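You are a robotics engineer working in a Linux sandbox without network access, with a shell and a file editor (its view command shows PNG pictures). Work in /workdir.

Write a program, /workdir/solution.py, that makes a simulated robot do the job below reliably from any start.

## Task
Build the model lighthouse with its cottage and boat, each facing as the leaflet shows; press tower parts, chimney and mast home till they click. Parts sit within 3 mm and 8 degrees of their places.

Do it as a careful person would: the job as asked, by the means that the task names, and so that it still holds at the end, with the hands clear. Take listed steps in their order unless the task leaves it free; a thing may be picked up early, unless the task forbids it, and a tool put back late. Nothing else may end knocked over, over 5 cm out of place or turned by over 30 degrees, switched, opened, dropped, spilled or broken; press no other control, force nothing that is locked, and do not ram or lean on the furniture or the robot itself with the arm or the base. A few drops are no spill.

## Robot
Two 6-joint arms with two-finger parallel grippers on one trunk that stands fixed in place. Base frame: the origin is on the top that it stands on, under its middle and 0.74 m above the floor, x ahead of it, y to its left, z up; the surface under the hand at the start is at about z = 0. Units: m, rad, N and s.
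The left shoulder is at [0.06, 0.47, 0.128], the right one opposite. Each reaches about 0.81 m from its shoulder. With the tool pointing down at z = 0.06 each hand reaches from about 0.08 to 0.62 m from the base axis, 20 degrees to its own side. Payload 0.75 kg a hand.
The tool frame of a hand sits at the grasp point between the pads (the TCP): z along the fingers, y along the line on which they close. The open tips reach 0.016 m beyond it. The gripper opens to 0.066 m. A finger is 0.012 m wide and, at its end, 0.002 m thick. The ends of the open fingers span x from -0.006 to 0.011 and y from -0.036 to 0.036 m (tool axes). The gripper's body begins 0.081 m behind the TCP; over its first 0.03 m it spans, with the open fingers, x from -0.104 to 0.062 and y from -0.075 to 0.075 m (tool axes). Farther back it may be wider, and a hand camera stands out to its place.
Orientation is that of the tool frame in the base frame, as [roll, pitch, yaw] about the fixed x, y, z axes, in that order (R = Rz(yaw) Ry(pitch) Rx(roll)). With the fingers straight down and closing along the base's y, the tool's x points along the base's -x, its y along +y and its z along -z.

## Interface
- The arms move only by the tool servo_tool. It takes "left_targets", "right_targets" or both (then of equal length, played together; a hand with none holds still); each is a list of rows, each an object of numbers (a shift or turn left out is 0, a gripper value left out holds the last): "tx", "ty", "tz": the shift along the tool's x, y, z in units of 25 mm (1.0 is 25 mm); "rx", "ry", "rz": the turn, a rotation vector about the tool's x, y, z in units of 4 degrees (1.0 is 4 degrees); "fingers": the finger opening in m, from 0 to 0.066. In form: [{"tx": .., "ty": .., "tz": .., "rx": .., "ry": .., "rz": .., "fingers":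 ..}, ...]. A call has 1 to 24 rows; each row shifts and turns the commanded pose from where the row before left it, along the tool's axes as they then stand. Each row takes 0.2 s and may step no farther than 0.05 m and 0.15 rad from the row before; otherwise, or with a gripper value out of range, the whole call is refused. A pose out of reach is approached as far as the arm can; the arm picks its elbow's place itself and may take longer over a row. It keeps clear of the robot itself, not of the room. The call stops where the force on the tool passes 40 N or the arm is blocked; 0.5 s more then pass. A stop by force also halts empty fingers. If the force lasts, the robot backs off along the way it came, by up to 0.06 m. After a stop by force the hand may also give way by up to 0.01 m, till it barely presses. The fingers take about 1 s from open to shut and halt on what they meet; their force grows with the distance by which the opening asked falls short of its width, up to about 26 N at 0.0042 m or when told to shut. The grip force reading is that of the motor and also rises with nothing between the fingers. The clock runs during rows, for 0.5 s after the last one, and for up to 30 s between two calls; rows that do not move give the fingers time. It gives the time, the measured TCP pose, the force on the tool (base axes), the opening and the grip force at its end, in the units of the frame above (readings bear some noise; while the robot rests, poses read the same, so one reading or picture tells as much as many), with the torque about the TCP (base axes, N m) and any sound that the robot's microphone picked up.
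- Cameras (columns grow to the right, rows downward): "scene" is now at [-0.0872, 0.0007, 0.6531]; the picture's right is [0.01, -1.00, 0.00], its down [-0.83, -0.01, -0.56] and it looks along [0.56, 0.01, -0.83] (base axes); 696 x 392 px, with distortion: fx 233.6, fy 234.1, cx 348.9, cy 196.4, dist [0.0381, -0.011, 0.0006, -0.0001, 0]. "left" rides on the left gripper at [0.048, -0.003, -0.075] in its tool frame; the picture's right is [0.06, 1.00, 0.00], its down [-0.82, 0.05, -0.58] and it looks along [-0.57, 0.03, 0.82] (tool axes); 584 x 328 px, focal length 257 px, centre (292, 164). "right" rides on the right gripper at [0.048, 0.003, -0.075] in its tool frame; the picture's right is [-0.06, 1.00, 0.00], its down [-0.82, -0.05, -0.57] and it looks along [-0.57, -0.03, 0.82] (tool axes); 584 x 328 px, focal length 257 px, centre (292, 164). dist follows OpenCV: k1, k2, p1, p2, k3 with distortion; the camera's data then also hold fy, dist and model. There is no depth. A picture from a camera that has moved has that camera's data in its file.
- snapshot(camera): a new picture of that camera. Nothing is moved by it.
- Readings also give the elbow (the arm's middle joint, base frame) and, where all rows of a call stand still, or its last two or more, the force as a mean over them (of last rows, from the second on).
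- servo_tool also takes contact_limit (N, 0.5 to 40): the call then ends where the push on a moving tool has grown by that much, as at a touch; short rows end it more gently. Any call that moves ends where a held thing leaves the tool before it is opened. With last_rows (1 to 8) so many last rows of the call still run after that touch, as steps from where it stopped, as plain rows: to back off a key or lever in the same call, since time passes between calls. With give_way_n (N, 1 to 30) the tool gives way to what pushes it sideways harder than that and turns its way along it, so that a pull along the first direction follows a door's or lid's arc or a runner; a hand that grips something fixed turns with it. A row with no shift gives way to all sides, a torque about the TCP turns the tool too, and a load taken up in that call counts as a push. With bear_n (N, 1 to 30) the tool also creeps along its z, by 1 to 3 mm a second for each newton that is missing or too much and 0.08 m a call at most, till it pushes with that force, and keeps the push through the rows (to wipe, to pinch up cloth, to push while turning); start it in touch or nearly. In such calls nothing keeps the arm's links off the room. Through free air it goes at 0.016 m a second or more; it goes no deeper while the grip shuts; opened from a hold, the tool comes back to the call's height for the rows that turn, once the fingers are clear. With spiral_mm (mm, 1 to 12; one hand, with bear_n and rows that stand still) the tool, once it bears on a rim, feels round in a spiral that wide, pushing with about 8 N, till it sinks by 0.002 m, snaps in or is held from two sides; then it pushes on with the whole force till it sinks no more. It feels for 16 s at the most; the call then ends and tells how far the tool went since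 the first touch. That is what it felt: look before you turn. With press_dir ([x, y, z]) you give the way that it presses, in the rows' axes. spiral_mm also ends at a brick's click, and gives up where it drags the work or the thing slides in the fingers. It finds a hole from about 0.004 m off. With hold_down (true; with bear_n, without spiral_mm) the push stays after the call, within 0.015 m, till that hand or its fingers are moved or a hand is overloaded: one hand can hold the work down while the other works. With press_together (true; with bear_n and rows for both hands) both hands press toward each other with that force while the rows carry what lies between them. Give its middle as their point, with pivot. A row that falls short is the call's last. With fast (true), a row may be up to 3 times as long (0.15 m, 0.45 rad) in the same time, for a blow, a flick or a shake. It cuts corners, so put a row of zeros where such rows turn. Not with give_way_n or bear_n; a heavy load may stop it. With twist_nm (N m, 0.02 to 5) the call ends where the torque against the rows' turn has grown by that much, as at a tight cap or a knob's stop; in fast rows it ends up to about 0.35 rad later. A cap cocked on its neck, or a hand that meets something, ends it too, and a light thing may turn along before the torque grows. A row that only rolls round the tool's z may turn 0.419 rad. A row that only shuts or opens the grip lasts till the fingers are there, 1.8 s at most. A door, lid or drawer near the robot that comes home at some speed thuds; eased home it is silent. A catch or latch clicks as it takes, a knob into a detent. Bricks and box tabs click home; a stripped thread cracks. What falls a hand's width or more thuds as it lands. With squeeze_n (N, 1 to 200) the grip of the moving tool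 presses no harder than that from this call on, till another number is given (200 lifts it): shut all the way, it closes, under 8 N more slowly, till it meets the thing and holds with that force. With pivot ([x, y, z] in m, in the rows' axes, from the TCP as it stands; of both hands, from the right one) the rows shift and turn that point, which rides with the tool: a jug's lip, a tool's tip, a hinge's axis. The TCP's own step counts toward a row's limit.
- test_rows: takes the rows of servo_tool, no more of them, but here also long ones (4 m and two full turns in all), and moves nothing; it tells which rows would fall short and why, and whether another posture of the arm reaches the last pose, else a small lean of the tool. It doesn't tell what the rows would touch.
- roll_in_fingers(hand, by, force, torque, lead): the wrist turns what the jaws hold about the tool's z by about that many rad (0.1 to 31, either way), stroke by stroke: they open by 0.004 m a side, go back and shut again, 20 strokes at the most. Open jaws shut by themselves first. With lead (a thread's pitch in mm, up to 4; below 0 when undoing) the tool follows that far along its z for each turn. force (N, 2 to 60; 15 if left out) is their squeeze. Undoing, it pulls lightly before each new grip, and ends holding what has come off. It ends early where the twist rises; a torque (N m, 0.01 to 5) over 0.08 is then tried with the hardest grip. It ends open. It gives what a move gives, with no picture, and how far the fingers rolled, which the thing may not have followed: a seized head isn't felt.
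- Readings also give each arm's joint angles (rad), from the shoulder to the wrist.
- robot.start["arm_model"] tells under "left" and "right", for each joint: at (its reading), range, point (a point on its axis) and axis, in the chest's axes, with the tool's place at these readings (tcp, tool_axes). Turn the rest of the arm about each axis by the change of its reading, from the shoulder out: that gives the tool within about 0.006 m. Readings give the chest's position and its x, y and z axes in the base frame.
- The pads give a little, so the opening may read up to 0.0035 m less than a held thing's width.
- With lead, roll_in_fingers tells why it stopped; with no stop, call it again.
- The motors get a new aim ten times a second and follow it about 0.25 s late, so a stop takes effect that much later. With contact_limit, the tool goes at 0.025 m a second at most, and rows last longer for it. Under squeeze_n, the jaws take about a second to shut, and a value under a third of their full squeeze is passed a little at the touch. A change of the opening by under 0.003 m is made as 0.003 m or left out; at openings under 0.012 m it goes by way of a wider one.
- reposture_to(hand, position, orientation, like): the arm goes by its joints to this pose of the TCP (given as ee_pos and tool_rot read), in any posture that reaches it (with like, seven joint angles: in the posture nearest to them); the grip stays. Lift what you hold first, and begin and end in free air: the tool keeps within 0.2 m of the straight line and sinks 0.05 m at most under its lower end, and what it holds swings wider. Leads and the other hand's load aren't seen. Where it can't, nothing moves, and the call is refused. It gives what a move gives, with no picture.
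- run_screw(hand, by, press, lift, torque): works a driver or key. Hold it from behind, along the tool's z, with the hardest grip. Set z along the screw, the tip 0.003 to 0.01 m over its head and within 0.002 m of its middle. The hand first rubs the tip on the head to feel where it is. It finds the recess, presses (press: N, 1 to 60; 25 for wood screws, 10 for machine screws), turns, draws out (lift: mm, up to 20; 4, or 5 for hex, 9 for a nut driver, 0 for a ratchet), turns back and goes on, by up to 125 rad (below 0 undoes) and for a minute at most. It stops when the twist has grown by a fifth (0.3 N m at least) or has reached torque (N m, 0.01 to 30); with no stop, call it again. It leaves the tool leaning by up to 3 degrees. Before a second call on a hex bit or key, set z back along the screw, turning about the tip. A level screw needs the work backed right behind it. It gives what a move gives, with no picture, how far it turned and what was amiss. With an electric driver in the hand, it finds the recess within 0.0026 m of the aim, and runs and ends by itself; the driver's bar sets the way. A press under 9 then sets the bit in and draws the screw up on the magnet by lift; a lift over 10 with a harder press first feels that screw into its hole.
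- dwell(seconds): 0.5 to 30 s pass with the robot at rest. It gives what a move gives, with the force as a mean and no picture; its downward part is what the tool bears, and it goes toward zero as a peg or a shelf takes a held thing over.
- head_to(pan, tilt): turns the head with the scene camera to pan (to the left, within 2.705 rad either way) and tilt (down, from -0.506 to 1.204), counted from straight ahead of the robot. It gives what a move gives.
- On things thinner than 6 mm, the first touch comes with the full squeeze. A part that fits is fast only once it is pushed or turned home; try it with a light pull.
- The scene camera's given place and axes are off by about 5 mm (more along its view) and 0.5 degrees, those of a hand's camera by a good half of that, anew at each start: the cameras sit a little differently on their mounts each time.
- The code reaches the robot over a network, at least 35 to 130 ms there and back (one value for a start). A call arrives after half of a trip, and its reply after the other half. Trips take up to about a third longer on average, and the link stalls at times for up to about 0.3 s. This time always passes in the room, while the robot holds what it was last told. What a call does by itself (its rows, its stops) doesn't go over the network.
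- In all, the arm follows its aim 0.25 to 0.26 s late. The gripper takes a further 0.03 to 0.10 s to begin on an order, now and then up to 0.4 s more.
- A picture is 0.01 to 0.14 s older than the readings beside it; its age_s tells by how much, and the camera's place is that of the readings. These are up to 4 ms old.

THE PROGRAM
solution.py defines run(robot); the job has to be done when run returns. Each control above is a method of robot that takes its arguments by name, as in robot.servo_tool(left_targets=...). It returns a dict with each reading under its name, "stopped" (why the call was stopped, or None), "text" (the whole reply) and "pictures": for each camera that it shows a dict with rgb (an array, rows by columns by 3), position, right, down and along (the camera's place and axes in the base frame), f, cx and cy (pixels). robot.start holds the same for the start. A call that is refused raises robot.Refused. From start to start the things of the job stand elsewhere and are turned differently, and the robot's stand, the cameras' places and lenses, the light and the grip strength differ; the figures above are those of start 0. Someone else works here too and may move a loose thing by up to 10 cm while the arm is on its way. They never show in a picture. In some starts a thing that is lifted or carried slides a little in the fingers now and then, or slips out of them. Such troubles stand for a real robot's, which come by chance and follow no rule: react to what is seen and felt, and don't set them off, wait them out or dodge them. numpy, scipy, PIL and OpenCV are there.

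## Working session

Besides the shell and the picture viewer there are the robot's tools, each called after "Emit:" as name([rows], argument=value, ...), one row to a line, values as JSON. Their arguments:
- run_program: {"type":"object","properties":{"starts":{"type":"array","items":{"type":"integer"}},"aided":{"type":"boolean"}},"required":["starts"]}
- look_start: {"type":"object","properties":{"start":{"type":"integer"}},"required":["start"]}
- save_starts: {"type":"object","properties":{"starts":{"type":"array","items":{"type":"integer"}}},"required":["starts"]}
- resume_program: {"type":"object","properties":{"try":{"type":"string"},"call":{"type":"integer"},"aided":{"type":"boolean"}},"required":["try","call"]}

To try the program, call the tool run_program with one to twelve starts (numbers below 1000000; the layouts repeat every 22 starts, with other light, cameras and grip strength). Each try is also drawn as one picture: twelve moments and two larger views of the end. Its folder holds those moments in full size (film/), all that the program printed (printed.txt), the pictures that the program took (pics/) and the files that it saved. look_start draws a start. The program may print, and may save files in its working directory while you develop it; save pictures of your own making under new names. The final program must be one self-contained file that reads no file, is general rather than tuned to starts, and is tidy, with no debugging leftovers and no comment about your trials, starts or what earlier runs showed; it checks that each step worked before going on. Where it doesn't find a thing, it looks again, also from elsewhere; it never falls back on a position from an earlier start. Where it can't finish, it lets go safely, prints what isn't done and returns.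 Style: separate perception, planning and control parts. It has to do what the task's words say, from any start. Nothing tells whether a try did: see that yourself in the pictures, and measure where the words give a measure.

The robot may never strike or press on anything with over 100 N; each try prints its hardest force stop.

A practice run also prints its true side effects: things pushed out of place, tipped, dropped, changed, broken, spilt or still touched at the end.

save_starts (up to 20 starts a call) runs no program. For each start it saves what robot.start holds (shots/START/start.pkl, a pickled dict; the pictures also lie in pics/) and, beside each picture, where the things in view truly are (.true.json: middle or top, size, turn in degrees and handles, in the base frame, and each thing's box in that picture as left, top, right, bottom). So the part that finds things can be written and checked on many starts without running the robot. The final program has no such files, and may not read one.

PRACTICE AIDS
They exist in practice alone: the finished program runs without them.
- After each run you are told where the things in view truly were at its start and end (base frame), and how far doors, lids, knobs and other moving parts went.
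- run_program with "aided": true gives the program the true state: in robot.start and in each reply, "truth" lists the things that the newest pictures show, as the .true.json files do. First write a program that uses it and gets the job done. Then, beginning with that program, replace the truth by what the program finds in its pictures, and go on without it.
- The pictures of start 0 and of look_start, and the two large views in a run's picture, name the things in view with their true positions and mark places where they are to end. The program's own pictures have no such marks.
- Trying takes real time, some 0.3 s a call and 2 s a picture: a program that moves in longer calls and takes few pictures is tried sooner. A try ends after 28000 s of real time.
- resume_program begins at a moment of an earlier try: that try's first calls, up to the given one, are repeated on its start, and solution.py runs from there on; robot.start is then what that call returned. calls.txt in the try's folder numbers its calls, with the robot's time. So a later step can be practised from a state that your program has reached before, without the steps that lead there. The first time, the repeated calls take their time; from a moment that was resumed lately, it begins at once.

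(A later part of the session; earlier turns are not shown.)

```bash
cd /workdir && cat src/70_arm.py src/80_scout.py
```

```text
# ======================================================================================
# Control: one arm
# ======================================================================================

ROW_SHIFT, ROW_TURN = 0.025, 4 * DEG
LAG_RISING = np.array([3, -8, 0, 8, 7, 8]) * 0.001    # by so much the command leads a joint whose angle grows
LAG_FALLING = np.array([-3, -31, -12, -8, -7, -8]) * 0.001
LAG_RESTING = (LAG_RISING + LAG_FALLING) / 2
SHOULDER_SLACK = (-0.024, -0.009)    # a shoulder whose command leads it by anything between these stays put


class Arm:
    """Moves one soft arm, keeping track of the pose that it has been told to take."""

    def __init__(self, robot, world, side):
        self.robot, self.world, self.side, self.tool = robot, world, side, world.tools[side]
        self.command = reading(robot.start, side)
        self.aim = self.tool.joints    # where the joints are meant to be
        self.reply = robot.start

    def digest(self, reply):
        for side in SIDES:
            self.world.tools[side].note(joints_in(reply, side))
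            self.world.openings[side] = reply[side + "_opening"]
        self.reply = self.world.hear(reply)
        if reply["stopped"]:
            self.command, self.aim = reading(reply, self.side), self.tool.joints
            raise Trouble(reply["stopped"])

    def send(self, commands, fingers=None):
        """Plays commanded joint angles as rows."""
        poses = [self.command]
        for pose in forward(self.side, np.array(commands)):
            last, step = poses[-1], difference(pose, poses[-1])
            count = int(max(norm(step[:3]) / 0.048, norm(step[3:]) / 0.145)) + 1
            poses += [nudge(last, step * share) for share in np.arange(1, count + 1) / count]
        for first in range(0, len(poses) - 1, 24):
            batch = poses[first:first + 25]
            steps = [difference(inverse(last) @ pose, np.eye(4)) / np.repeat([ROW_SHIFT, ROW_TURN], 3) for last, pose in zip(batch, batch[1:])]
            rows = [dict(zip(("tx", "ty", "tz", "rx", "ry", "rz"), step.tolist())) for step in steps]
            if fingers is not None:
                rows[0]["fingers"] = float(np.clip(fingers, 0, WIDE_OPEN))
            reply = self.robot.servo_tool(**{self.side + "_targets": rows})
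            self.command = batch[-1]
            self.digest(reply)
            if norm(difference(self.command, reading(reply, self.side)) / np.repeat([0.06, 0.4], 3)) > 1:
                self.command, self.aim = reading(reply, self.side), self.tool.joints
                self.sync(self.aim + LAG_RESTING)
                raise Trouble(f"the {self.side} arm is held back")

    def sync(self, command):
        """Sets the command outright by the robot's own joint move, as rows only ever add to it."""
        pose = forward(self.side, command)
        try:
            reply = self.robot.reposture_to(hand=self.side, position=pose[:3, 3].tolist(), like=np.insert(command, 2, 0).tolist(),
                                            orientation=Rotation.from_matrix(pose[:3, :3]).as_euler("xyz").tolist())
        except self.robot.Refused:
            return
        self.command = pose
        self.digest(reply)

    def commanded(self):
        joints = backward(self.side, self.command)
        return joints if np.abs(joints - self.tool.joints).max() < 0.6 else self.tool.joints

    def sweep(self, start, end, pace, eased=False):
        """Commands along the straight line between two sets of joint angles, at most a pace apart."""
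        if not np.isfinite(end).all():
            raise Trouble(f"the {self.side} arm can't reach so far")
        count = 1
        while True:
            shares = np.linspace(0, 1, count + 1)
            line = start + (end - start) * (shares - eased * np.sin(2 * np.pi * shares) / 9)[:, None]
            poses = forward(self.side, line)
            steps = np.array([difference(after, before) for before, after in zip(poses, poses[1:])])
            excess = max(norm(steps[:, :3]).max() / pace, norm(steps[:, 3:]).max() / min(6 * pace, 0.14))
            if excess <= 1:
                return list(line[1:])
            count = max(count + 1, int(count * excess))

    def follow(self, path, pace=0.04):
        """Moves through sets of joint angles, leading each joint by what its friction will hold back."""
        commands, start = [self.commanded()], self.tool.joints
        for end in path:
            lag = np.where(np.abs(end - start) < 0.002, commands[-1] - start, np.where(end > start, LAG_RISING, LAG_FALLING))
            commands += self.sweep(commands[-1], start + lag, 0.03)
            commands += self.sweep(start + lag, end + lag, pace, eased=True)
            start = end
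        self.aim = start
        self.send(commands[1:])

    def travel(self, goal):
        """Goes to these joint angles round whatever is in the way."""
        if not np.isfinite(goal).all():
            raise Trouble(f"the {self.side} arm can't reach so far")
        self.follow(plan_path(self.world, self.side, goal))
        self.sync(self.commanded())

    def creep(self, aim):
        """A short step that also makes up for most of the error left by the last."""
        command = self.commanded() + aim - self.aim + 0.6 * (self.aim - self.tool.joints)
        way = aim[1] - self.tool.joints[1]
        if abs(way) > 0.003:
            command[1] = max(command[1], aim[1] + SHOULDER_SLACK[1]) if way > 0 else min(command[1], aim[1] + SHOULDER_SLACK[0])
        self.aim = aim
        self.command_to(command)

    def command_to(self, command):
        self.send(self.sweep(self.commanded(), command, 0.005))

    def relax(self):
        """Stops pushing, and stays where it is."""
        self.aim = self.tool.joints
        self.command_to(self.aim + LAG_RESTING)

    def force(self):
        return norm(np.array(self.reply[self.side + "_contact_force"]))

    def error(self):
        """How far the fingertips are from where they are meant to be."""
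        return apply(self.tool.placed(), PAD / 2) - apply(self.tool.at(self.aim), PAD / 2)

    def grip(self, opening):
        self.send([self.commanded()] * 2, fingers=opening)

    def shoot(self):
        return self.world.take(self.world.hear(self.robot.snapshot(camera=self.side))["pictures"][self.side], self.side)


class Stroke:
    """Lowers and lifts the tool by the shoulder, whose lag tells the force, while the waist and the wrist steer it sideways."""

    STEERING = [0, 1, 3, 4]
    BREAKAWAY = 0.006    # beyond the lag at which the shoulder comes to rest

    def __init__(self, arm):
        self.arm, self.stay = arm, arm.commanded()

    def matrix(self):
        return jacobian(self.arm.side, self.arm.tool.joints)[:3]

    def landing(self, point, height):
        """Where the shoulder takes a point of the tool when it lowers it to a height."""
        way = self.matrix()[:, 1]
        return (point + way * (height - point[2]) / way[2])[:2]

    def steer(self, shift):
        self.stay[self.STEERING] += np.linalg.pinv(self.matrix()[:, self.STEERING]) @ shift

    def send(self, lag, brace=0):
        command = self.stay + brace
        command[1] = self.arm.tool.joints[1] + lag
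        self.arm.aim = self.arm.tool.joints
        self.arm.command_to(command)

    def push(self, force, borne):
        """Sinks by a little, or pushes with this force. The other joints are braced for the force that is borne."""
        per_newton = yielding(self.arm.side, self.arm.tool.joints, -UP)
        self.send(LAG_RISING[1] + self.BREAKAWAY + force * per_newton[1], borne * per_newton)

    def lift(self, effort):
        self.send(LAG_FALLING[1] - effort * self.BREAKAWAY)
# ======================================================================================
# Control: looking around
# ======================================================================================

HEAD_POSES = ((0, 0.9), (0.3, 0.75), (-0.3, 0.75), (0, 1.15), (0, 0.55))    # pan and tilt
SEARCH_PLACES = ((0.62, 0.25), (0.65, 0.05), (0.42, 0.3), (0.38, 0.05), (0.42, -0.3), (0.62, -0.3), (0.65, -0.1),
                 (0.5, 0.5), (0.25, 0.2), (0.25, -0.2), (0.5, -0.5))
STANDINGS = ((0.2, spread(1.5 * MM, 3 * DEG)), (1, spread(3 * MM, 7 * DEG)), (1, spread(6 * MM, 18 * DEG)))    # share of the peg's height, doubt
FACING_EVIDENCE = 150    # in pixels times log odds
PARKED = np.array([0.0, -0.25, 1.55, 0, 1.3, 0])


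def oblique_and_new(target, shots, slant=35 * DEG, fronts=np.zeros((1, 3))):
    """Rates lines of sight: best are those at a slant, well apart from the earlier shots' and against the fronts."""
    earlier = np.reshape([shot.sight(target) for shot in shots], (-1, 3))

    def merit(sights):
        apart = np.arccos(np.clip(sights @ earlier.T, -1, 1)).min(1, initial=1.2)
        return 3 * apart - ((np.arccos(-sights[:, 2]) - slant) / (18 * DEG)) ** 2 + 9 * np.maximum(-sights @ fronts.T, 0).mean(1)
    return merit


class Scout:
    """Takes the cameras where they are needed, and keeps the world up to date."""

    def __init__(self, robot, world, arms):
        self.robot, self.world, self.arms = robot, world, arms
        self.blanks = {kind: [] for kind in PARTS}    # places where a close look didn't find a part

    def park(self, side):
        if np.abs(self.arms[side].tool.joints - PARKED).max() > 0.15:
            self.arms[side].travel(PARKED)

    def call(self, side):
        """Gives an arm the table to itself."""
        if not self.world.held(OTHER[side]):
            self.park(OTHER[side])
        return self.arms[side]

    def overview(self, pan, tilt):
        self.world.hear(self.robot.head_to(pan=pan, tilt=tilt))
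        return View(self.world.hear(self.robot.snapshot(camera="scene"))["pictures"]["scene"])

    def spot(self, view, kind, names, allowed):
        """Looks for large things of one kind in a picture of the whole table."""
        world = self.world
        for guess in [] if all(map(world.knows, names)) else guess_places(world, [view], kind, [np.eye(4)], allowed, len(names) + 1):
            wanted = [name for name in names if not world.knows(name)]
            if wanted and guess.score > 0.38 and not any(clashes(guess, thing) for thing in world.present()):
                world.put(wanted[0], kind, guess.pose, resting_doubt(kind, guess.pose, 10 * MM, 1.5 * DEG))
        return all(map(world.knows, names))

    def survey_table(self):
        """Finds the leaflet's stand, gets the arms out of the picture, and finds the island, the trays and any clutter."""
        world = self.world
        for pose in HEAD_POSES:
            if world.knows("leaflet") or self.spot(self.overview(*pose), KINDS["leaflet"], ["leaflet"], lambda places: places[:, 0] < 0.45):
                break
        for side in SIDES:
            self.park(side)
        for pose in HEAD_POSES:
            view = self.overview(*pose)
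            if self.spot(view, KINDS["island"], ["island"], in_workspace):
                complete = self.spot(view, KINDS["tray"], ["first tray", "second tray"], lambda places: world.ground.firm(places, 0.05))
                world.ground.survey(view, world.present(), world.things["island"].middle())
                if complete:
                    return
        if not world.knows("island"):
            raise Trouble("the island isn't to be seen")

    def look(self, arm, things, shifted=()):
        """Takes a picture and fits things in it, in this order; shifted tells how far some may have been shifted."""
        shot = arm.shoot()
        for thing in dict.fromkeys(things):
            self.world.sight(shot, thing, dict(shifted).get(thing))
        return shot

    def visit(self, sides, target, distance, merit):
        """Takes a hand's camera to a view of a target; gives the arm, or None."""
        plan = plan_view(self.world, [side for side in sides if not self.world.held(side)], target, distance, merit)
        if plan is None:
            return None
        arm = self.call(plan[0])
        if self.world.openings[arm.side] < WIDE_OPEN - 0.004:
            arm.grip(WIDE_OPEN)
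        with suppress(Trouble):
            arm.travel(plan[1])
            return arm
        return None

    def survey_kit(self):
        """Looks at the island and the trays with both hands, which also shows where the hands truly are."""
        world, shots = self.world, []
        for side in SIDES:
            fixtures = [thing for thing in world.present() if thing.kind.name in ("island", "tray")]
            for thing in fixtures:
                if thing.kind.name == "island" or thing.placed()[1, 3] * SHOULDER[side][1] > 0:
                    target, earlier = thing.placed()[:3, 3], []
                    for _ in range(2):
                        arm = self.visit([side], target, 0.16 + 0.85 * thing.kind.mesh.radius, oblique_and_new(target, earlier))
                        if arm is not None:
                            earlier.append(self.look(arm, [thing] + [other for other in fixtures if other is not thing]))
                    shots += earlier
        return shots

    def landmarks(self, place, but=None):
        """The known things around a place by which a camera can tell where it is, the island first."""
        things = [thing for thing in self.world.near(place, 0.13) if thing is not but and thing.kind.name != "leaflet"]
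        return [self.world.things["island"]] + things[:7]

    def audit(self, shot):
        """Gives the things that matter which a shot should show, but doesn't. Loose ones are lost, fitted ones suspect."""
        gone = [thing for thing in shot.absent if thing.parent is None or (thing.home and not thing.kind.clicks)]
        for thing in gone:
            thing.lost, thing.suspect, thing.home = not thing.home, thing.home, False
        return [thing for thing in gone if thing.kind.on or thing.kind.large]

    def possible(self, kind, places):
        """Whether a part is worth looking for at these places."""
        blanks = np.reshape(self.blanks[kind], (-1, 1, 3))
        reach = np.min([norm((places - SHOULDER[side])[:, :2]) for side in SIDES], 0)
        return self.world.ground.firm(places, 0) & (reach > 0.22) & (norm((places - blanks)[..., :2]) > 0.02).all(0)

    def take_stock(self):
        """Finds all parts; those that aren't clear from afar get a closer look."""
        world = self.world
        for thing, score in identify(world, world.views(self.survey_kit()), first_rests, self.possible, (0.55, 0.4)).items():
            if score < 0.55:
                self.examine(thing)
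        self.search(first_rests)
        for thing in world.present():
            if thing.kind.stand and thing.upright():
                place = thing.placed()[:3, 3] * (1, 1, 0)
                world.put(thing.kind.stand, KINDS[thing.kind.stand], frame(place + UP * world.floor(place[None])), spread(MM, DEG), thing)

    def examine(self, thing):
        """Looks at a loose piece from close by till it is clear how it lies and faces, or that it isn't there."""
        world, kind, shots, fronts, place = self.world, thing.kind, [], np.zeros((1, 3)), thing.middle()
        for _ in range(5):
            arm = self.visit(SIDES, place, 0.15, oblique_and_new(place, shots, 40 * DEG, fronts))
            if arm is None:
                break
            shots.append(self.look(arm, self.landmarks(place, thing)))
            if len(shots) <= 2:
                score = recognise(world, world.views(shots), thing, place)
                if thing.lost or (len(shots) == 1 and (score < 0.6 or not thing.upright())):
                    continue
            elif thing.lost:
                break
            clear = True
            if kind.facings > 1 and thing.upright():
                poses, scores = facings(world, world.views(shots), thing)
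                likely = poses[scores > -FACING_EVIDENCE]
                thing.pose, fronts = poses[scores.argmax()], -likely[:, :3, 1]
                clear = (likely[:, :3, 0] @ thing.pose[:3, 0]).min() > np.cos(12 * DEG)
            if (world.sight(shots[-1], thing) or 0) > GOOD_FIT and clear:
                break
        thing.lost |= not shots
        thing.examined = not thing.lost
        if thing.lost:
            self.blanks[kind].append(place)

    def inspect(self, thing):
        """Looks from two sides how a piece stands at its place. It is lost if it isn't there."""
        world, shots, place = self.world, [], self.world.own_seat(thing)[:3, 3]
        if world.clicked(thing):
            return world.reseat(thing, 0, STANDINGS[0][1])
        thing.lost, thing.suspect, thing.home = True, False, False
        for _ in range(2):
            arm = self.visit(SIDES, place, 0.17, oblique_and_new(place, shots, 60 * DEG))
            if arm is None:
                break
            shots.append(self.look(arm, self.landmarks(place)))
            for height, doubt in STANDINGS if thing.lost else ():
                world.reseat(thing, height * thing.kind.depth * MM, doubt)
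                thing.lost = (world.sight(shots[-1], thing) or 0) < GOOD_FIT
                if not thing.lost:
                    break
            else:
                world.sight(shots[-1], thing) if thing.known() else None
        thing.examined = not thing.lost

    def accept(self, thing):
        """Enters that a piece sits in its place."""
        world, support = self.world, self.world.things[thing.kind.on]
        play = (0.15 * DEG, 0.15 * DEG, 1.5 * DEG) if thing.kind.clicks else (0.3 * DEG, 0.3 * DEG, 3 * DEG)
        world.belief.measure(thing, support, world.own_seat(thing), np.linalg.inv(spread(0.3 * MM, play)))
        thing.home, thing.suspect = True, False

    def review(self):
        """Looks again at the pieces that no click holds. Those that have left their places become suspect."""
        world = self.world
        for root in [kind for kind in PARTS if kind.on == "island" and not kind.clicks]:
            things = [thing for thing in world.fitted() if stack(thing.kind)[0] is root and not thing.kind.clicks]
            place = things[-1].middle()
            arm = self.visit(SIDES, place, 0.19, oblique_and_new(place, [], 50 * DEG))
            if arm is not None:
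                shot = self.look(arm, self.landmarks(place) + things, dict.fromkeys(things, STANDINGS[1][1]))
                for thing in things:
                    if thing in shot.absent or not world.sits(thing):
                        thing.home, thing.suspect = False, True

    def search(self, resting):
        """Looks for the missing parts: around the places where they were last seen, and then all over the table."""
        world, shots, lasts, visits = self.world, [], {}, Counter()
        places = [np.array([x, y, 0]) for x, y in SEARCH_PLACES]
        while places:
            missing = [kind for kind in PARTS if not world.knows(kind.name)]
            if not missing:
                return
            for kind in missing:
                if kind.name in world.things and not self.blanks[kind]:
                    lasts.setdefault(kind, world.things[kind.name].middle() * (1, 1, 0))
            kind = min(missing, key=lambda kind: visits[kind] + 3 * (kind not in lasts))
            places.sort(key=lambda place: norm(place - lasts.get(kind, place)))
            target = lasts[kind] if kind in lasts and visits[kind] < 3 else places.pop(0)
            visits[kind] += 1
            arm = self.visit(SIDES, target, 0.26, oblique_and_new(target, shots[-2:], 25 * DEG))
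            if arm is not None:
                shots.append(self.look(arm, self.landmarks(target)))
                self.audit(shots[-1])
                self.find_fixtures()
                thresholds = (0.5, 0.2) if len(shots) > 1 else (0.6,)
                for thing in identify(world, world.views(shots[-2:]), resting, self.possible, thresholds):
                    self.examine(thing)

    def find_fixtures(self):
        """Finds the island and the trays again if any of them has been moved."""
        moved = [thing for thing in self.world.things.values() if thing.lost and thing.kind.large]
        if moved:
            self.survey_table()
        for thing in moved:
            target, shots = thing.middle(), []
            for _ in range(2 * thing.known()):
                arm = self.visit(SIDES, target, 0.3, oblique_and_new(target, shots))
                if arm is not None:
                    shots.append(self.look(arm, [thing] + self.landmarks(target)))
            if not thing.known():
                del self.world.things[thing.name]

    def find_missing(self):
        self.find_fixtures()
        for _ in range(2):
            self.blanks = {kind: [] for kind in PARTS}
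            self.search(rests)
        for kind in PARTS:
            if not self.world.knows(kind.name):
                raise GiveUp(f"the {kind.name} isn't to be found")
```

```bash
cd /workdir && cat src/85_hands.py src/90_job.py
```

```text
# ======================================================================================
# Control: picking, fitting and pressing
# ======================================================================================

SLIPS = ((3 * MM, 7 * DEG), (7 * MM, 18 * DEG))    # so far a piece may have slid and turned in the fingers
EMPTY = 0.0015    # fingers that shut to this opening hold nothing
TOUCH = 9         # the greatest force for trying a piece on its peg
ALOFT = 0.12      # from this height on, a small push from the side undoes the joints of the tower


def untried(misses):
    """Where a peg most likely is, from where it is thought to be, after it has been missed at these places."""
    places = np.mgrid[-4:4.1:0.25, -4:4.1:0.25].reshape(2, -1).T * MM
    nearness = np.exp(-(norm(places - np.reshape(misses, (-1, 1, 2))) / (1.3 * MM)) ** 2)
    return places[(np.log(1 - 0.7 * nearness).sum(0) - 0.5 * (norm(places) / (1.5 * MM)) ** 2).argmax()]


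class Handler:
    """Carries out one move."""

    HARDEST = 30      # under more force the pads slide
    HOVER = 3 * MM    # from this height the fingers take their last look

    def __init__(self, scout, move):
        self.scout, self.world, self.move = scout, scout.world, move
        self.arm, self.thing = scout.arms[move.side], move.thing
        self.width = None     # the opening when the piece was gripped
        self.close = False    # the fingers are down among the things

    def holding(self):
        return self.thing.parent is self.arm.tool

    def opening(self):
        return self.world.openings[self.arm.side]

    def joints(self, tool, shift=0):
        joints = self.arm.tool.joints_for(shifted(tool, shift))
        if not np.isfinite(joints).all():
            raise Trouble(f"the {self.arm.side} arm can't reach so far")
        return joints

    def glide(self, tool, start, end, steps):
        """Creeps along a line of shifts from a pose that may change as more becomes known."""
        self.close = True
        for shift in np.linspace(start, end, steps + 1)[1:]:
            self.arm.creep(self.joints(tool(), shift))

    def draw_back(self, fitting):
        arm = self.arm
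        start = arm.tool.at(arm.aim)
        over, clear = approach(self.thing.kind, start, fitting)
        if np.isfinite([arm.tool.joints_for(shifted(start, shift)) for shift in (over, clear)]).all():
            self.glide(lambda: start, 0 * over, over, 4)
            arm.follow([self.joints(start, clear)], 0.012)
        else:
            arm.follow([arm.aim - (0, 0.08, 0, 0, 0, 0)], 0.008)
        self.close = False

    def watch(self, things, shifted_by):
        """Takes a look, making sure that the loose things around are still where they were."""
        shot = self.scout.look(self.arm, things, shifted_by)
        for thing in self.scout.audit(shot):
            raise Trouble(f"the {thing.name} isn't where it was")
        return shot

    def watch_resting(self):
        thing = self.thing
        self.watch(self.scout.landmarks(thing.middle(), thing) + [thing], {thing: resting_doubt(thing.kind, thing.placed(), 4 * MM, 8 * DEG)})

    def slip_doubt(self, shift, angle):
        """The covariance of the piece if it has slid, mostly up or down, and turned about the line between the pads."""
        across = self.arm.tool.placed()[:3, 1]
        ahead = unit(np.cross(across, UP))
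        carry = lever(-self.thing.placed()[:3, :3] @ self.move.hold.contact) @ np.kron(np.eye(2), np.c_[ahead, across, np.cross(ahead, across)])
        return carry @ spread(shift * np.array([0.45, 0.1, 1]), angle * np.array([0.25, 1, 0.25])) @ carry.T

    def watch_held(self, others=(), shifted_by=()):
        """Looks at how the fingers have the piece, and at other things."""
        thing = self.thing
        if abs(self.opening() - self.width) > 2.5 * MM:
            raise Trouble(f"the fingers no longer hold the {thing.name} properly")
        self.world.loosen(thing, spread(0.15 * MM, 0.25 * DEG))
        shot = self.watch([thing, *others], {thing: self.slip_doubt(*SLIPS[0]), **dict(shifted_by)})
        if shot.qualities.get(thing.name, 1) < GOOD_FIT and (self.world.sight(shot, thing, self.slip_doubt(*SLIPS[1])) or 0) < POOR_FIT:
            raise Trouble(f"the {thing.name} doesn't show where the fingers should have it")

    def grasp_pose(self):
        return self.thing.placed() @ self.move.hold.tool

    def grasp(self):
        arm, thing = self.scout.call(self.move.side), self.thing
        thing.pose = self.move.source if thing.parent is None else inverse(thing.parent.placed()) @ self.move.source
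        over, clear = approach(thing.kind, self.grasp_pose(), False)
        arm.grip(opening_for(self.move.hold.width))
        arm.travel(self.joints(self.grasp_pose(), clear))
        for start, end, steps in ((clear, (clear + over) / 2, 2), ((clear + over) / 2, over, 3), (over, self.HOVER * UP, 4)):
            self.watch_resting()
            self.glide(self.grasp_pose, start, end, steps)
        self.watch_resting()
        self.close_in()

    def close_in(self):
        """Brings the open fingers the last bit to the piece, and shuts them."""
        arm, thing, hold = self.arm, self.thing, self.move.hold
        for _ in range(5):
            arm.creep(self.joints(self.grasp_pose()))
            if norm(arm.error()) < 1.2 * MM:
                break
        if norm(arm.error()) > 4 * MM:
            raise Trouble(f"the fingers don't get down to the {thing.name}")
        arm.grip(0)
        self.width, thing.examined = self.opening(), False
        if not max(hold.width - 0.004 if hold.exact else 0.005, EMPTY) < self.width < hold.width + 0.003:
            raise Trouble(f"the fingers don't get hold of the {thing.name}")
        self.take_hold()

    def lift(self):
        self.draw_back(self.thing.kind.rise > self.thing.kind.depth)
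        self.watch_held()

    def take_hold(self):
        """Enters that the piece has been drawn between the pads and now rides with the tool."""
        world, thing, tool, hold = self.world, self.thing, self.arm.tool, self.move.hold
        centre, across, pose = tool.placed()[:3, 3], tool.placed()[:3, 1], thing.placed()
        noise = spread(0.5 * MM, (1.5 if hold.exact else 15) * DEG)
        noise[:3, :3] += np.outer(across, across) * (2 * MM) ** 2
        world.belief.attach(thing, tool, noise)
        if hold.exact:
            row = np.r_[across, np.cross(pose[:3, :3] @ hold.contact, across)]
            middle = shifted(pose, across * ((centre - apply(pose, hold.contact)) @ across))
            world.belief.measure(thing, tool, middle, np.outer(row, row) / (0.3 * MM) ** 2)

    def let_go(self, fitting):
        """Opens the fingers, leaving the piece in its seat or on the ground."""
        arm, thing = self.arm, self.thing
        if fitting:
            self.world.reseat(thing, 0, spread(0.8 * MM, 1.5 * DEG))
        else:
            self.world.belief.attach(thing, None, spread(0.5 * MM, DEG))
        thing.suspect = fitting
        arm.grip(opening_for(self.move.hold.width, fitting))

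    def back_off(self):
        """Gets clear after trouble. A piece that is no longer between the fingers is lost."""
        arm, thing = self.arm, self.thing
        arm.relax()
        if self.holding() and (thing.home or self.world.clicked(thing) or self.world.on_peg(thing)):
            self.let_go(True)
        elif self.holding():
            arm.grip(0)
            if self.opening() < EMPTY:
                self.world.belief.attach(thing, None, spread(MM, DEG))
                thing.lost, thing.suspect = True, self.move.final and norm(self.world.misfit(thing)[:2]) < 0.03
        elif self.close:
            arm.grip(max(opening_for(self.move.hold.width), self.opening()))
        if self.close:
            self.draw_back(True)

    def lower(self, stroke, point, aim, done, most=TOUCH):
        """Lowers a point of the piece onto an aim, and on till done or till it stands firmly on something."""
        force = 0
        for _ in range(20):
            before = point()
            if done() or force > most:
                break
            if before[2] > aim[2] + 0.7 * MM and force <= 3:
                stroke.steer(0.5 * np.r_[aim[:2] - stroke.landing(before, aim[2]), 0])
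            stroke.push(force, max(force - 3, 0))
            force = force + 3 if point()[2] > before[2] - 0.7 * MM else max(force - 3, 0)

    def set_down(self):
        """Puts the piece on the table or a tray."""
        arm, thing, target, hold = self.arm, self.thing, self.move.target, self.move.hold

        def tool():
            pose = target @ (inverse(thing.pose) if hold.exact else hold.tool)
            lowest = apply(pose @ thing.pose, thing.kind.mesh.hull)[:, 2].min()
            return shifted(pose, UP * (self.world.floor(target[None, :3, 3])[0] - lowest))

        over, clear = approach(thing.kind, tool(), False)
        arm.travel(self.joints(tool(), clear))
        self.scout.look(arm, [thing] + self.scout.landmarks(target[:3, 3], thing), {thing: self.slip_doubt(*SLIPS[0])})
        self.glide(tool, clear, over, 4)
        self.glide(tool, over, 6 * MM * UP, 3)

        def point():
            return (arm.tool.placed() - tool())[:3, 3]

        self.lower(Stroke(arm), point, np.zeros(3), lambda: point()[2] < -8 * MM)
        arm.relax()
        self.let_go(False)
        self.draw_back(False)

    def surroundings(self):
        """The island, what the piece goes onto and the other fitted pieces around."""
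        below = [self.world.things[kind.name] for kind in stack(self.thing.kind)[-2::-1]]
        return [self.world.things["island"], *below[:3], *[other for other in self.world.near(self.thing.middle(), 0.1) if other.home][:3]]

    def watch_fit(self):
        island = self.world.things["island"]
        self.watch_held(self.surroundings(), {island: resting_doubt(island.kind, island.placed(), 3 * MM, 1.5 * DEG)})

    def miss(self):
        return self.world.misfit(self.thing)[:3]

    def fit(self):
        """Takes the piece over its peg and tries it on, looking again after a few tries. A low piece is pressed in the same grip."""
        thing, world, kind, misses = self.thing, self.world, self.thing.kind, []
        seat, aloft = inverse(world.seat(kind)) @ self.move.target, world.seat(kind)[2, 3] > ALOFT

        def tool():
            return world.seat(kind) @ seat @ inverse(thing.pose)

        over, clear = approach(kind, tool(), True)
        hover = UP * (kind.depth + 6) * MM
        self.arm.travel(self.joints(tool(), clear))
        self.watch_fit()
        self.glide(tool, clear, over, 4)
        for _ in range(4):
            self.watch_fit()
            self.glide(tool, over, hover, int(norm(over - hover) / (4 * MM)) + 1)
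            self.watch_fit()
            if self.try_on(misses):
                return self.leave() if aloft else self.push_home()
            self.arm.relax()
            self.glide(tool, hover, over, 2)
        raise Trouble(f"the {thing.name} doesn't go onto its peg")

    def try_on(self, misses):
        """Lowers the piece a few times, each time where its peg most likely is. Tells whether it has gone on."""
        stroke, depth = Stroke(self.arm), self.thing.kind.depth * MM

        def entered():
            return self.world.clicked(self.thing) or self.miss()[2] < depth - 3.3 * MM

        for _ in range(3):
            self.lower(stroke, self.miss, np.r_[untried(misses), depth], entered)
            if entered():
                return True
            misses.append(self.miss()[:2])
            stroke.steer(0.7 * np.r_[untried(misses) - misses[-1], 0])
            for effort in (1, 1, 2, 2, 3):
                if self.miss()[2] < depth + 2 * MM:
                    stroke.lift(effort)
        return False

    def leave(self):
        self.let_go(True)
        self.draw_back(True)

    def push_home(self):
        self.press()
        self.arm.relax()
        self.leave()

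    def press(self):
        """Pushes straight down, harder step by step till something clicks or slides. Gives the stroke."""
        world, stroke, start, clicks = self.world, Stroke(self.arm), self.miss(), self.world.clicks
        stroke.stay, last = self.arm.tool.joints + LAG_RESTING, start
        with suppress(Trouble):
            for force in range(3, (self.HARDEST if self.thing.kind.clicks else TOUCH) + 1, 3):
                for _ in range(4):
                    if world.clicked(self.thing) or world.clicks > clicks or self.arm.force() > 37:
                        return stroke
                    stroke.push(force, force + 1)
                    now = self.miss()
                    sunk, aside, last = last[2] - now[2], (now - start) * (1, 1, 0), now
                    if now[2] < -4.5 * MM or (force > 15 and now[2] < -1.5 * MM and sunk > 1.2 * MM):
                        return stroke
                    stroke.steer(-sunk * UP - 0.7 * unit(aside) * max(norm(aside) - 0.3 * MM, 0))
                    if norm(aside) < 1.2 * MM and sunk < 1.5 * MM:
                        break
        return stroke


class Presser(Handler):
    """Presses a piece that is on its peg home with the fingertips, which leave it free to find its way."""

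    HARDEST, HOVER = 42, 10 * MM

    def close_in(self):
        self.arm.grip(self.move.hold.width)

    def miss(self):
        """How far the fingertips are beside the top of the piece, and how far over the height that it has when it is home."""
        contact = self.move.hold.contact
        top = np.r_[apply(self.thing.placed(), contact)[:2], apply(self.world.own_seat(self.thing), contact)[2]]
        return apply(self.arm.tool.placed() @ inverse(self.move.hold.tool), contact) - top

    def push_home(self):
        self.lower(Stroke(self.arm), self.miss, (self.world.misfit(self.thing)[2] + 2.5 * MM) * UP,
                   lambda: self.world.clicked(self.thing) or self.miss()[2] < -4.5 * MM, 3)
        self.press().lift(2)
        self.leave()
# ======================================================================================
# Control: the job
# ======================================================================================

MOST_STEPS, MOST_PRESSES = 20, 20    # for one part


class Job:
    def __init__(self, robot):
        self.robot, self.world = robot, World(robot.start)
        self.arms = {side: Arm(robot, self.world, side) for side in SIDES}
        self.scout = Scout(robot, self.world, self.arms)
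        self.handler, self.failed, self.steps = None, {kind: [] for kind in PARTS}, Counter()
        self.presses = Counter()    # how often each thing has been pressed again since it was put on
        self.weak = set()           # the things whose joints have been undone and shut again
        self.unheard = 0            # joints that wouldn't click, however they were pressed

    def pending(self):
        return [kind for kind in PARTS if kind not in [thing.kind for thing in self.world.fitted()]]

    def attempt(self, action, *arguments):
        """Tells whether an action worked, and gets clear if it didn't."""
        try:
            action(*arguments)
            return True
        except (Trouble, self.robot.Refused, np.linalg.LinAlgError) as trouble:
            print(f"Trying again: {trouble}")
            if self.handler is not None:
                self.failed[self.handler.thing.kind].append(self.handler.move)
                with suppress(Trouble, self.robot.Refused):
                    self.handler.back_off()
            return False

    def prepare(self):
        for action in (self.brace, self.scout.survey_table, self.scout.take_stock):
            if not any(self.attempt(action) for _ in range(3)):
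                raise GiveUp("the kit can't be made out")

    def brace(self):
        for arm in self.arms.values():
            arm.sync(arm.tool.joints + LAG_RESTING)

    def build(self):
        while self.pending():
            kind = self.pending()[0]
            self.step(kind)
            if kind not in self.pending():
                self.secure(self.world.things[kind.name])
            if not self.pending():
                self.attempt(self.scout.review)

    def step(self, kind):
        self.steps[kind] += 1
        if self.steps[kind] > MOST_STEPS:
            raise GiveUp(f"the {kind.name} can't be got into its place")
        self.attempt(self.advance, kind)

    def advance(self, kind):
        """Takes a part one move toward its place."""
        world, scout, handler = self.world, self.scout, self.handler
        if handler is not None and handler.holding():
            scout.find_fixtures()
            return self.put_away()
        self.handler = None
        scout.find_fixtures()
        if kind.name in world.things and world.things[kind.name].suspect:
            scout.inspect(world.things[kind.name])
        scout.find_missing()
        thing = world.things[kind.name]
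        settled = self.presses[thing] or not kind.clicks
        if thing.parent is not None and (world.clicked(thing) or (settled and world.sits(thing))):
            return scout.accept(thing)
        if world.covered(thing) or (world.on_peg(thing) and not self.presses[thing]):
            return self.press_again(thing)
        if thing.parent is None and not thing.examined and (kind.facings > 1 or not thing.upright() or self.steps[kind] > 1):
            scout.examine(thing)
            scout.find_missing()
        self.carry(thing)

    def carry(self, thing):
        self.world.clicks += min(self.world.undone(), 0)
        self.presses[thing] = 0
        thing.examined, thing.suspect = False, thing.parent is not None
        handler = self.handler = Handler(self.scout, plan_move(self.world, thing, self.failed[thing.kind]))
        handler.grasp()
        handler.lift()
        if handler.move.final:
            handler.move = plan_onward(self.world, handler.move, True)
        handler.fit() if handler.move.final else handler.set_down()

    def press_again(self, thing):
        """Presses a piece that is on its peg, by turns on its top and in a grip."""
        self.handler, kind, ways = None, thing.kind, [(Handler, exact_holds)]
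        self.scout.find_fixtures()
        if kind.top and not self.world.covered(thing):
            ways.insert((self.presses[thing] + kind.slippery) % 2, (Presser, top_holds))
        for handler, holds in ways:
            move = plan_press(self.world, thing, holds(kind), self.failed[kind])
            if move is not None:
                self.handler = handler(self.scout, move)
                self.handler.grasp()
                self.presses[thing] += 1
                return self.handler.push_home()
        self.presses[thing] += 1
        raise Trouble(f"no arm can get at the {thing.name} to press it")

    def secure(self, latest):
        """Presses fitted pieces again as long as a joint is undone. A piece clicks only when it is pressed itself."""
        world, turns, pops = self.world, Counter(), self.world.pops
        fitted = sorted((thing for thing in world.fitted() if thing.kind.clicks),
                        key=lambda thing: (stack(thing.kind)[0] is not stack(latest.kind)[0], thing.kind is PARTS[0]))
        for _ in range(MOST_PRESSES):
            if world.pops > pops:
                turns, pops = Counter(), world.pops
            doubtful, undone = [thing for thing in fitted if (thing is latest or pops) and turns[thing] < 2], world.undone()
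            if undone <= 0 or not doubtful:
                break
            thing = min(doubtful, key=lambda thing: (turns[thing], thing not in self.weak))
            turns[thing] += 1
            self.attempt(self.press_again, thing)
            self.scout.accept(thing)
            if world.undone() < undone and thing is not latest:
                self.weak.add(thing)
        self.unheard += max(world.undone(), 0)
        world.clicks, world.pops = world.clicks + max(world.undone(), 0), 0

    def wind_up(self):
        """Puts down what is still held, takes the hands away and tells what isn't done."""
        handler = self.handler
        if handler is not None and handler.holding() and not any(self.attempt(self.put_away) for _ in range(2)):
            print(f"The {handler.thing.name} is still in the {handler.arm.side} hand.")
        self.handler = None
        for side in SIDES:
            if not self.world.held(side):
                self.attempt(self.scout.park, side)
        if self.unheard:
            print(f"Not done: {self.unheard} of the joints gave no click.")
        if self.pending():
            print("Not done: " + ", ".join(kind.name for kind in self.pending()) + ".")
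        elif not self.unheard:
            print("The model is built.")

    def put_away(self):
        self.handler.move = plan_onward(self.world, self.handler.move, False)
        self.handler.set_down()


def run(robot):
    job = Job(robot)
    try:
        job.prepare()
        job.build()
    except GiveUp as reason:
        print(f"Giving up: {reason}.")
    finally:
        job.wind_up()
```

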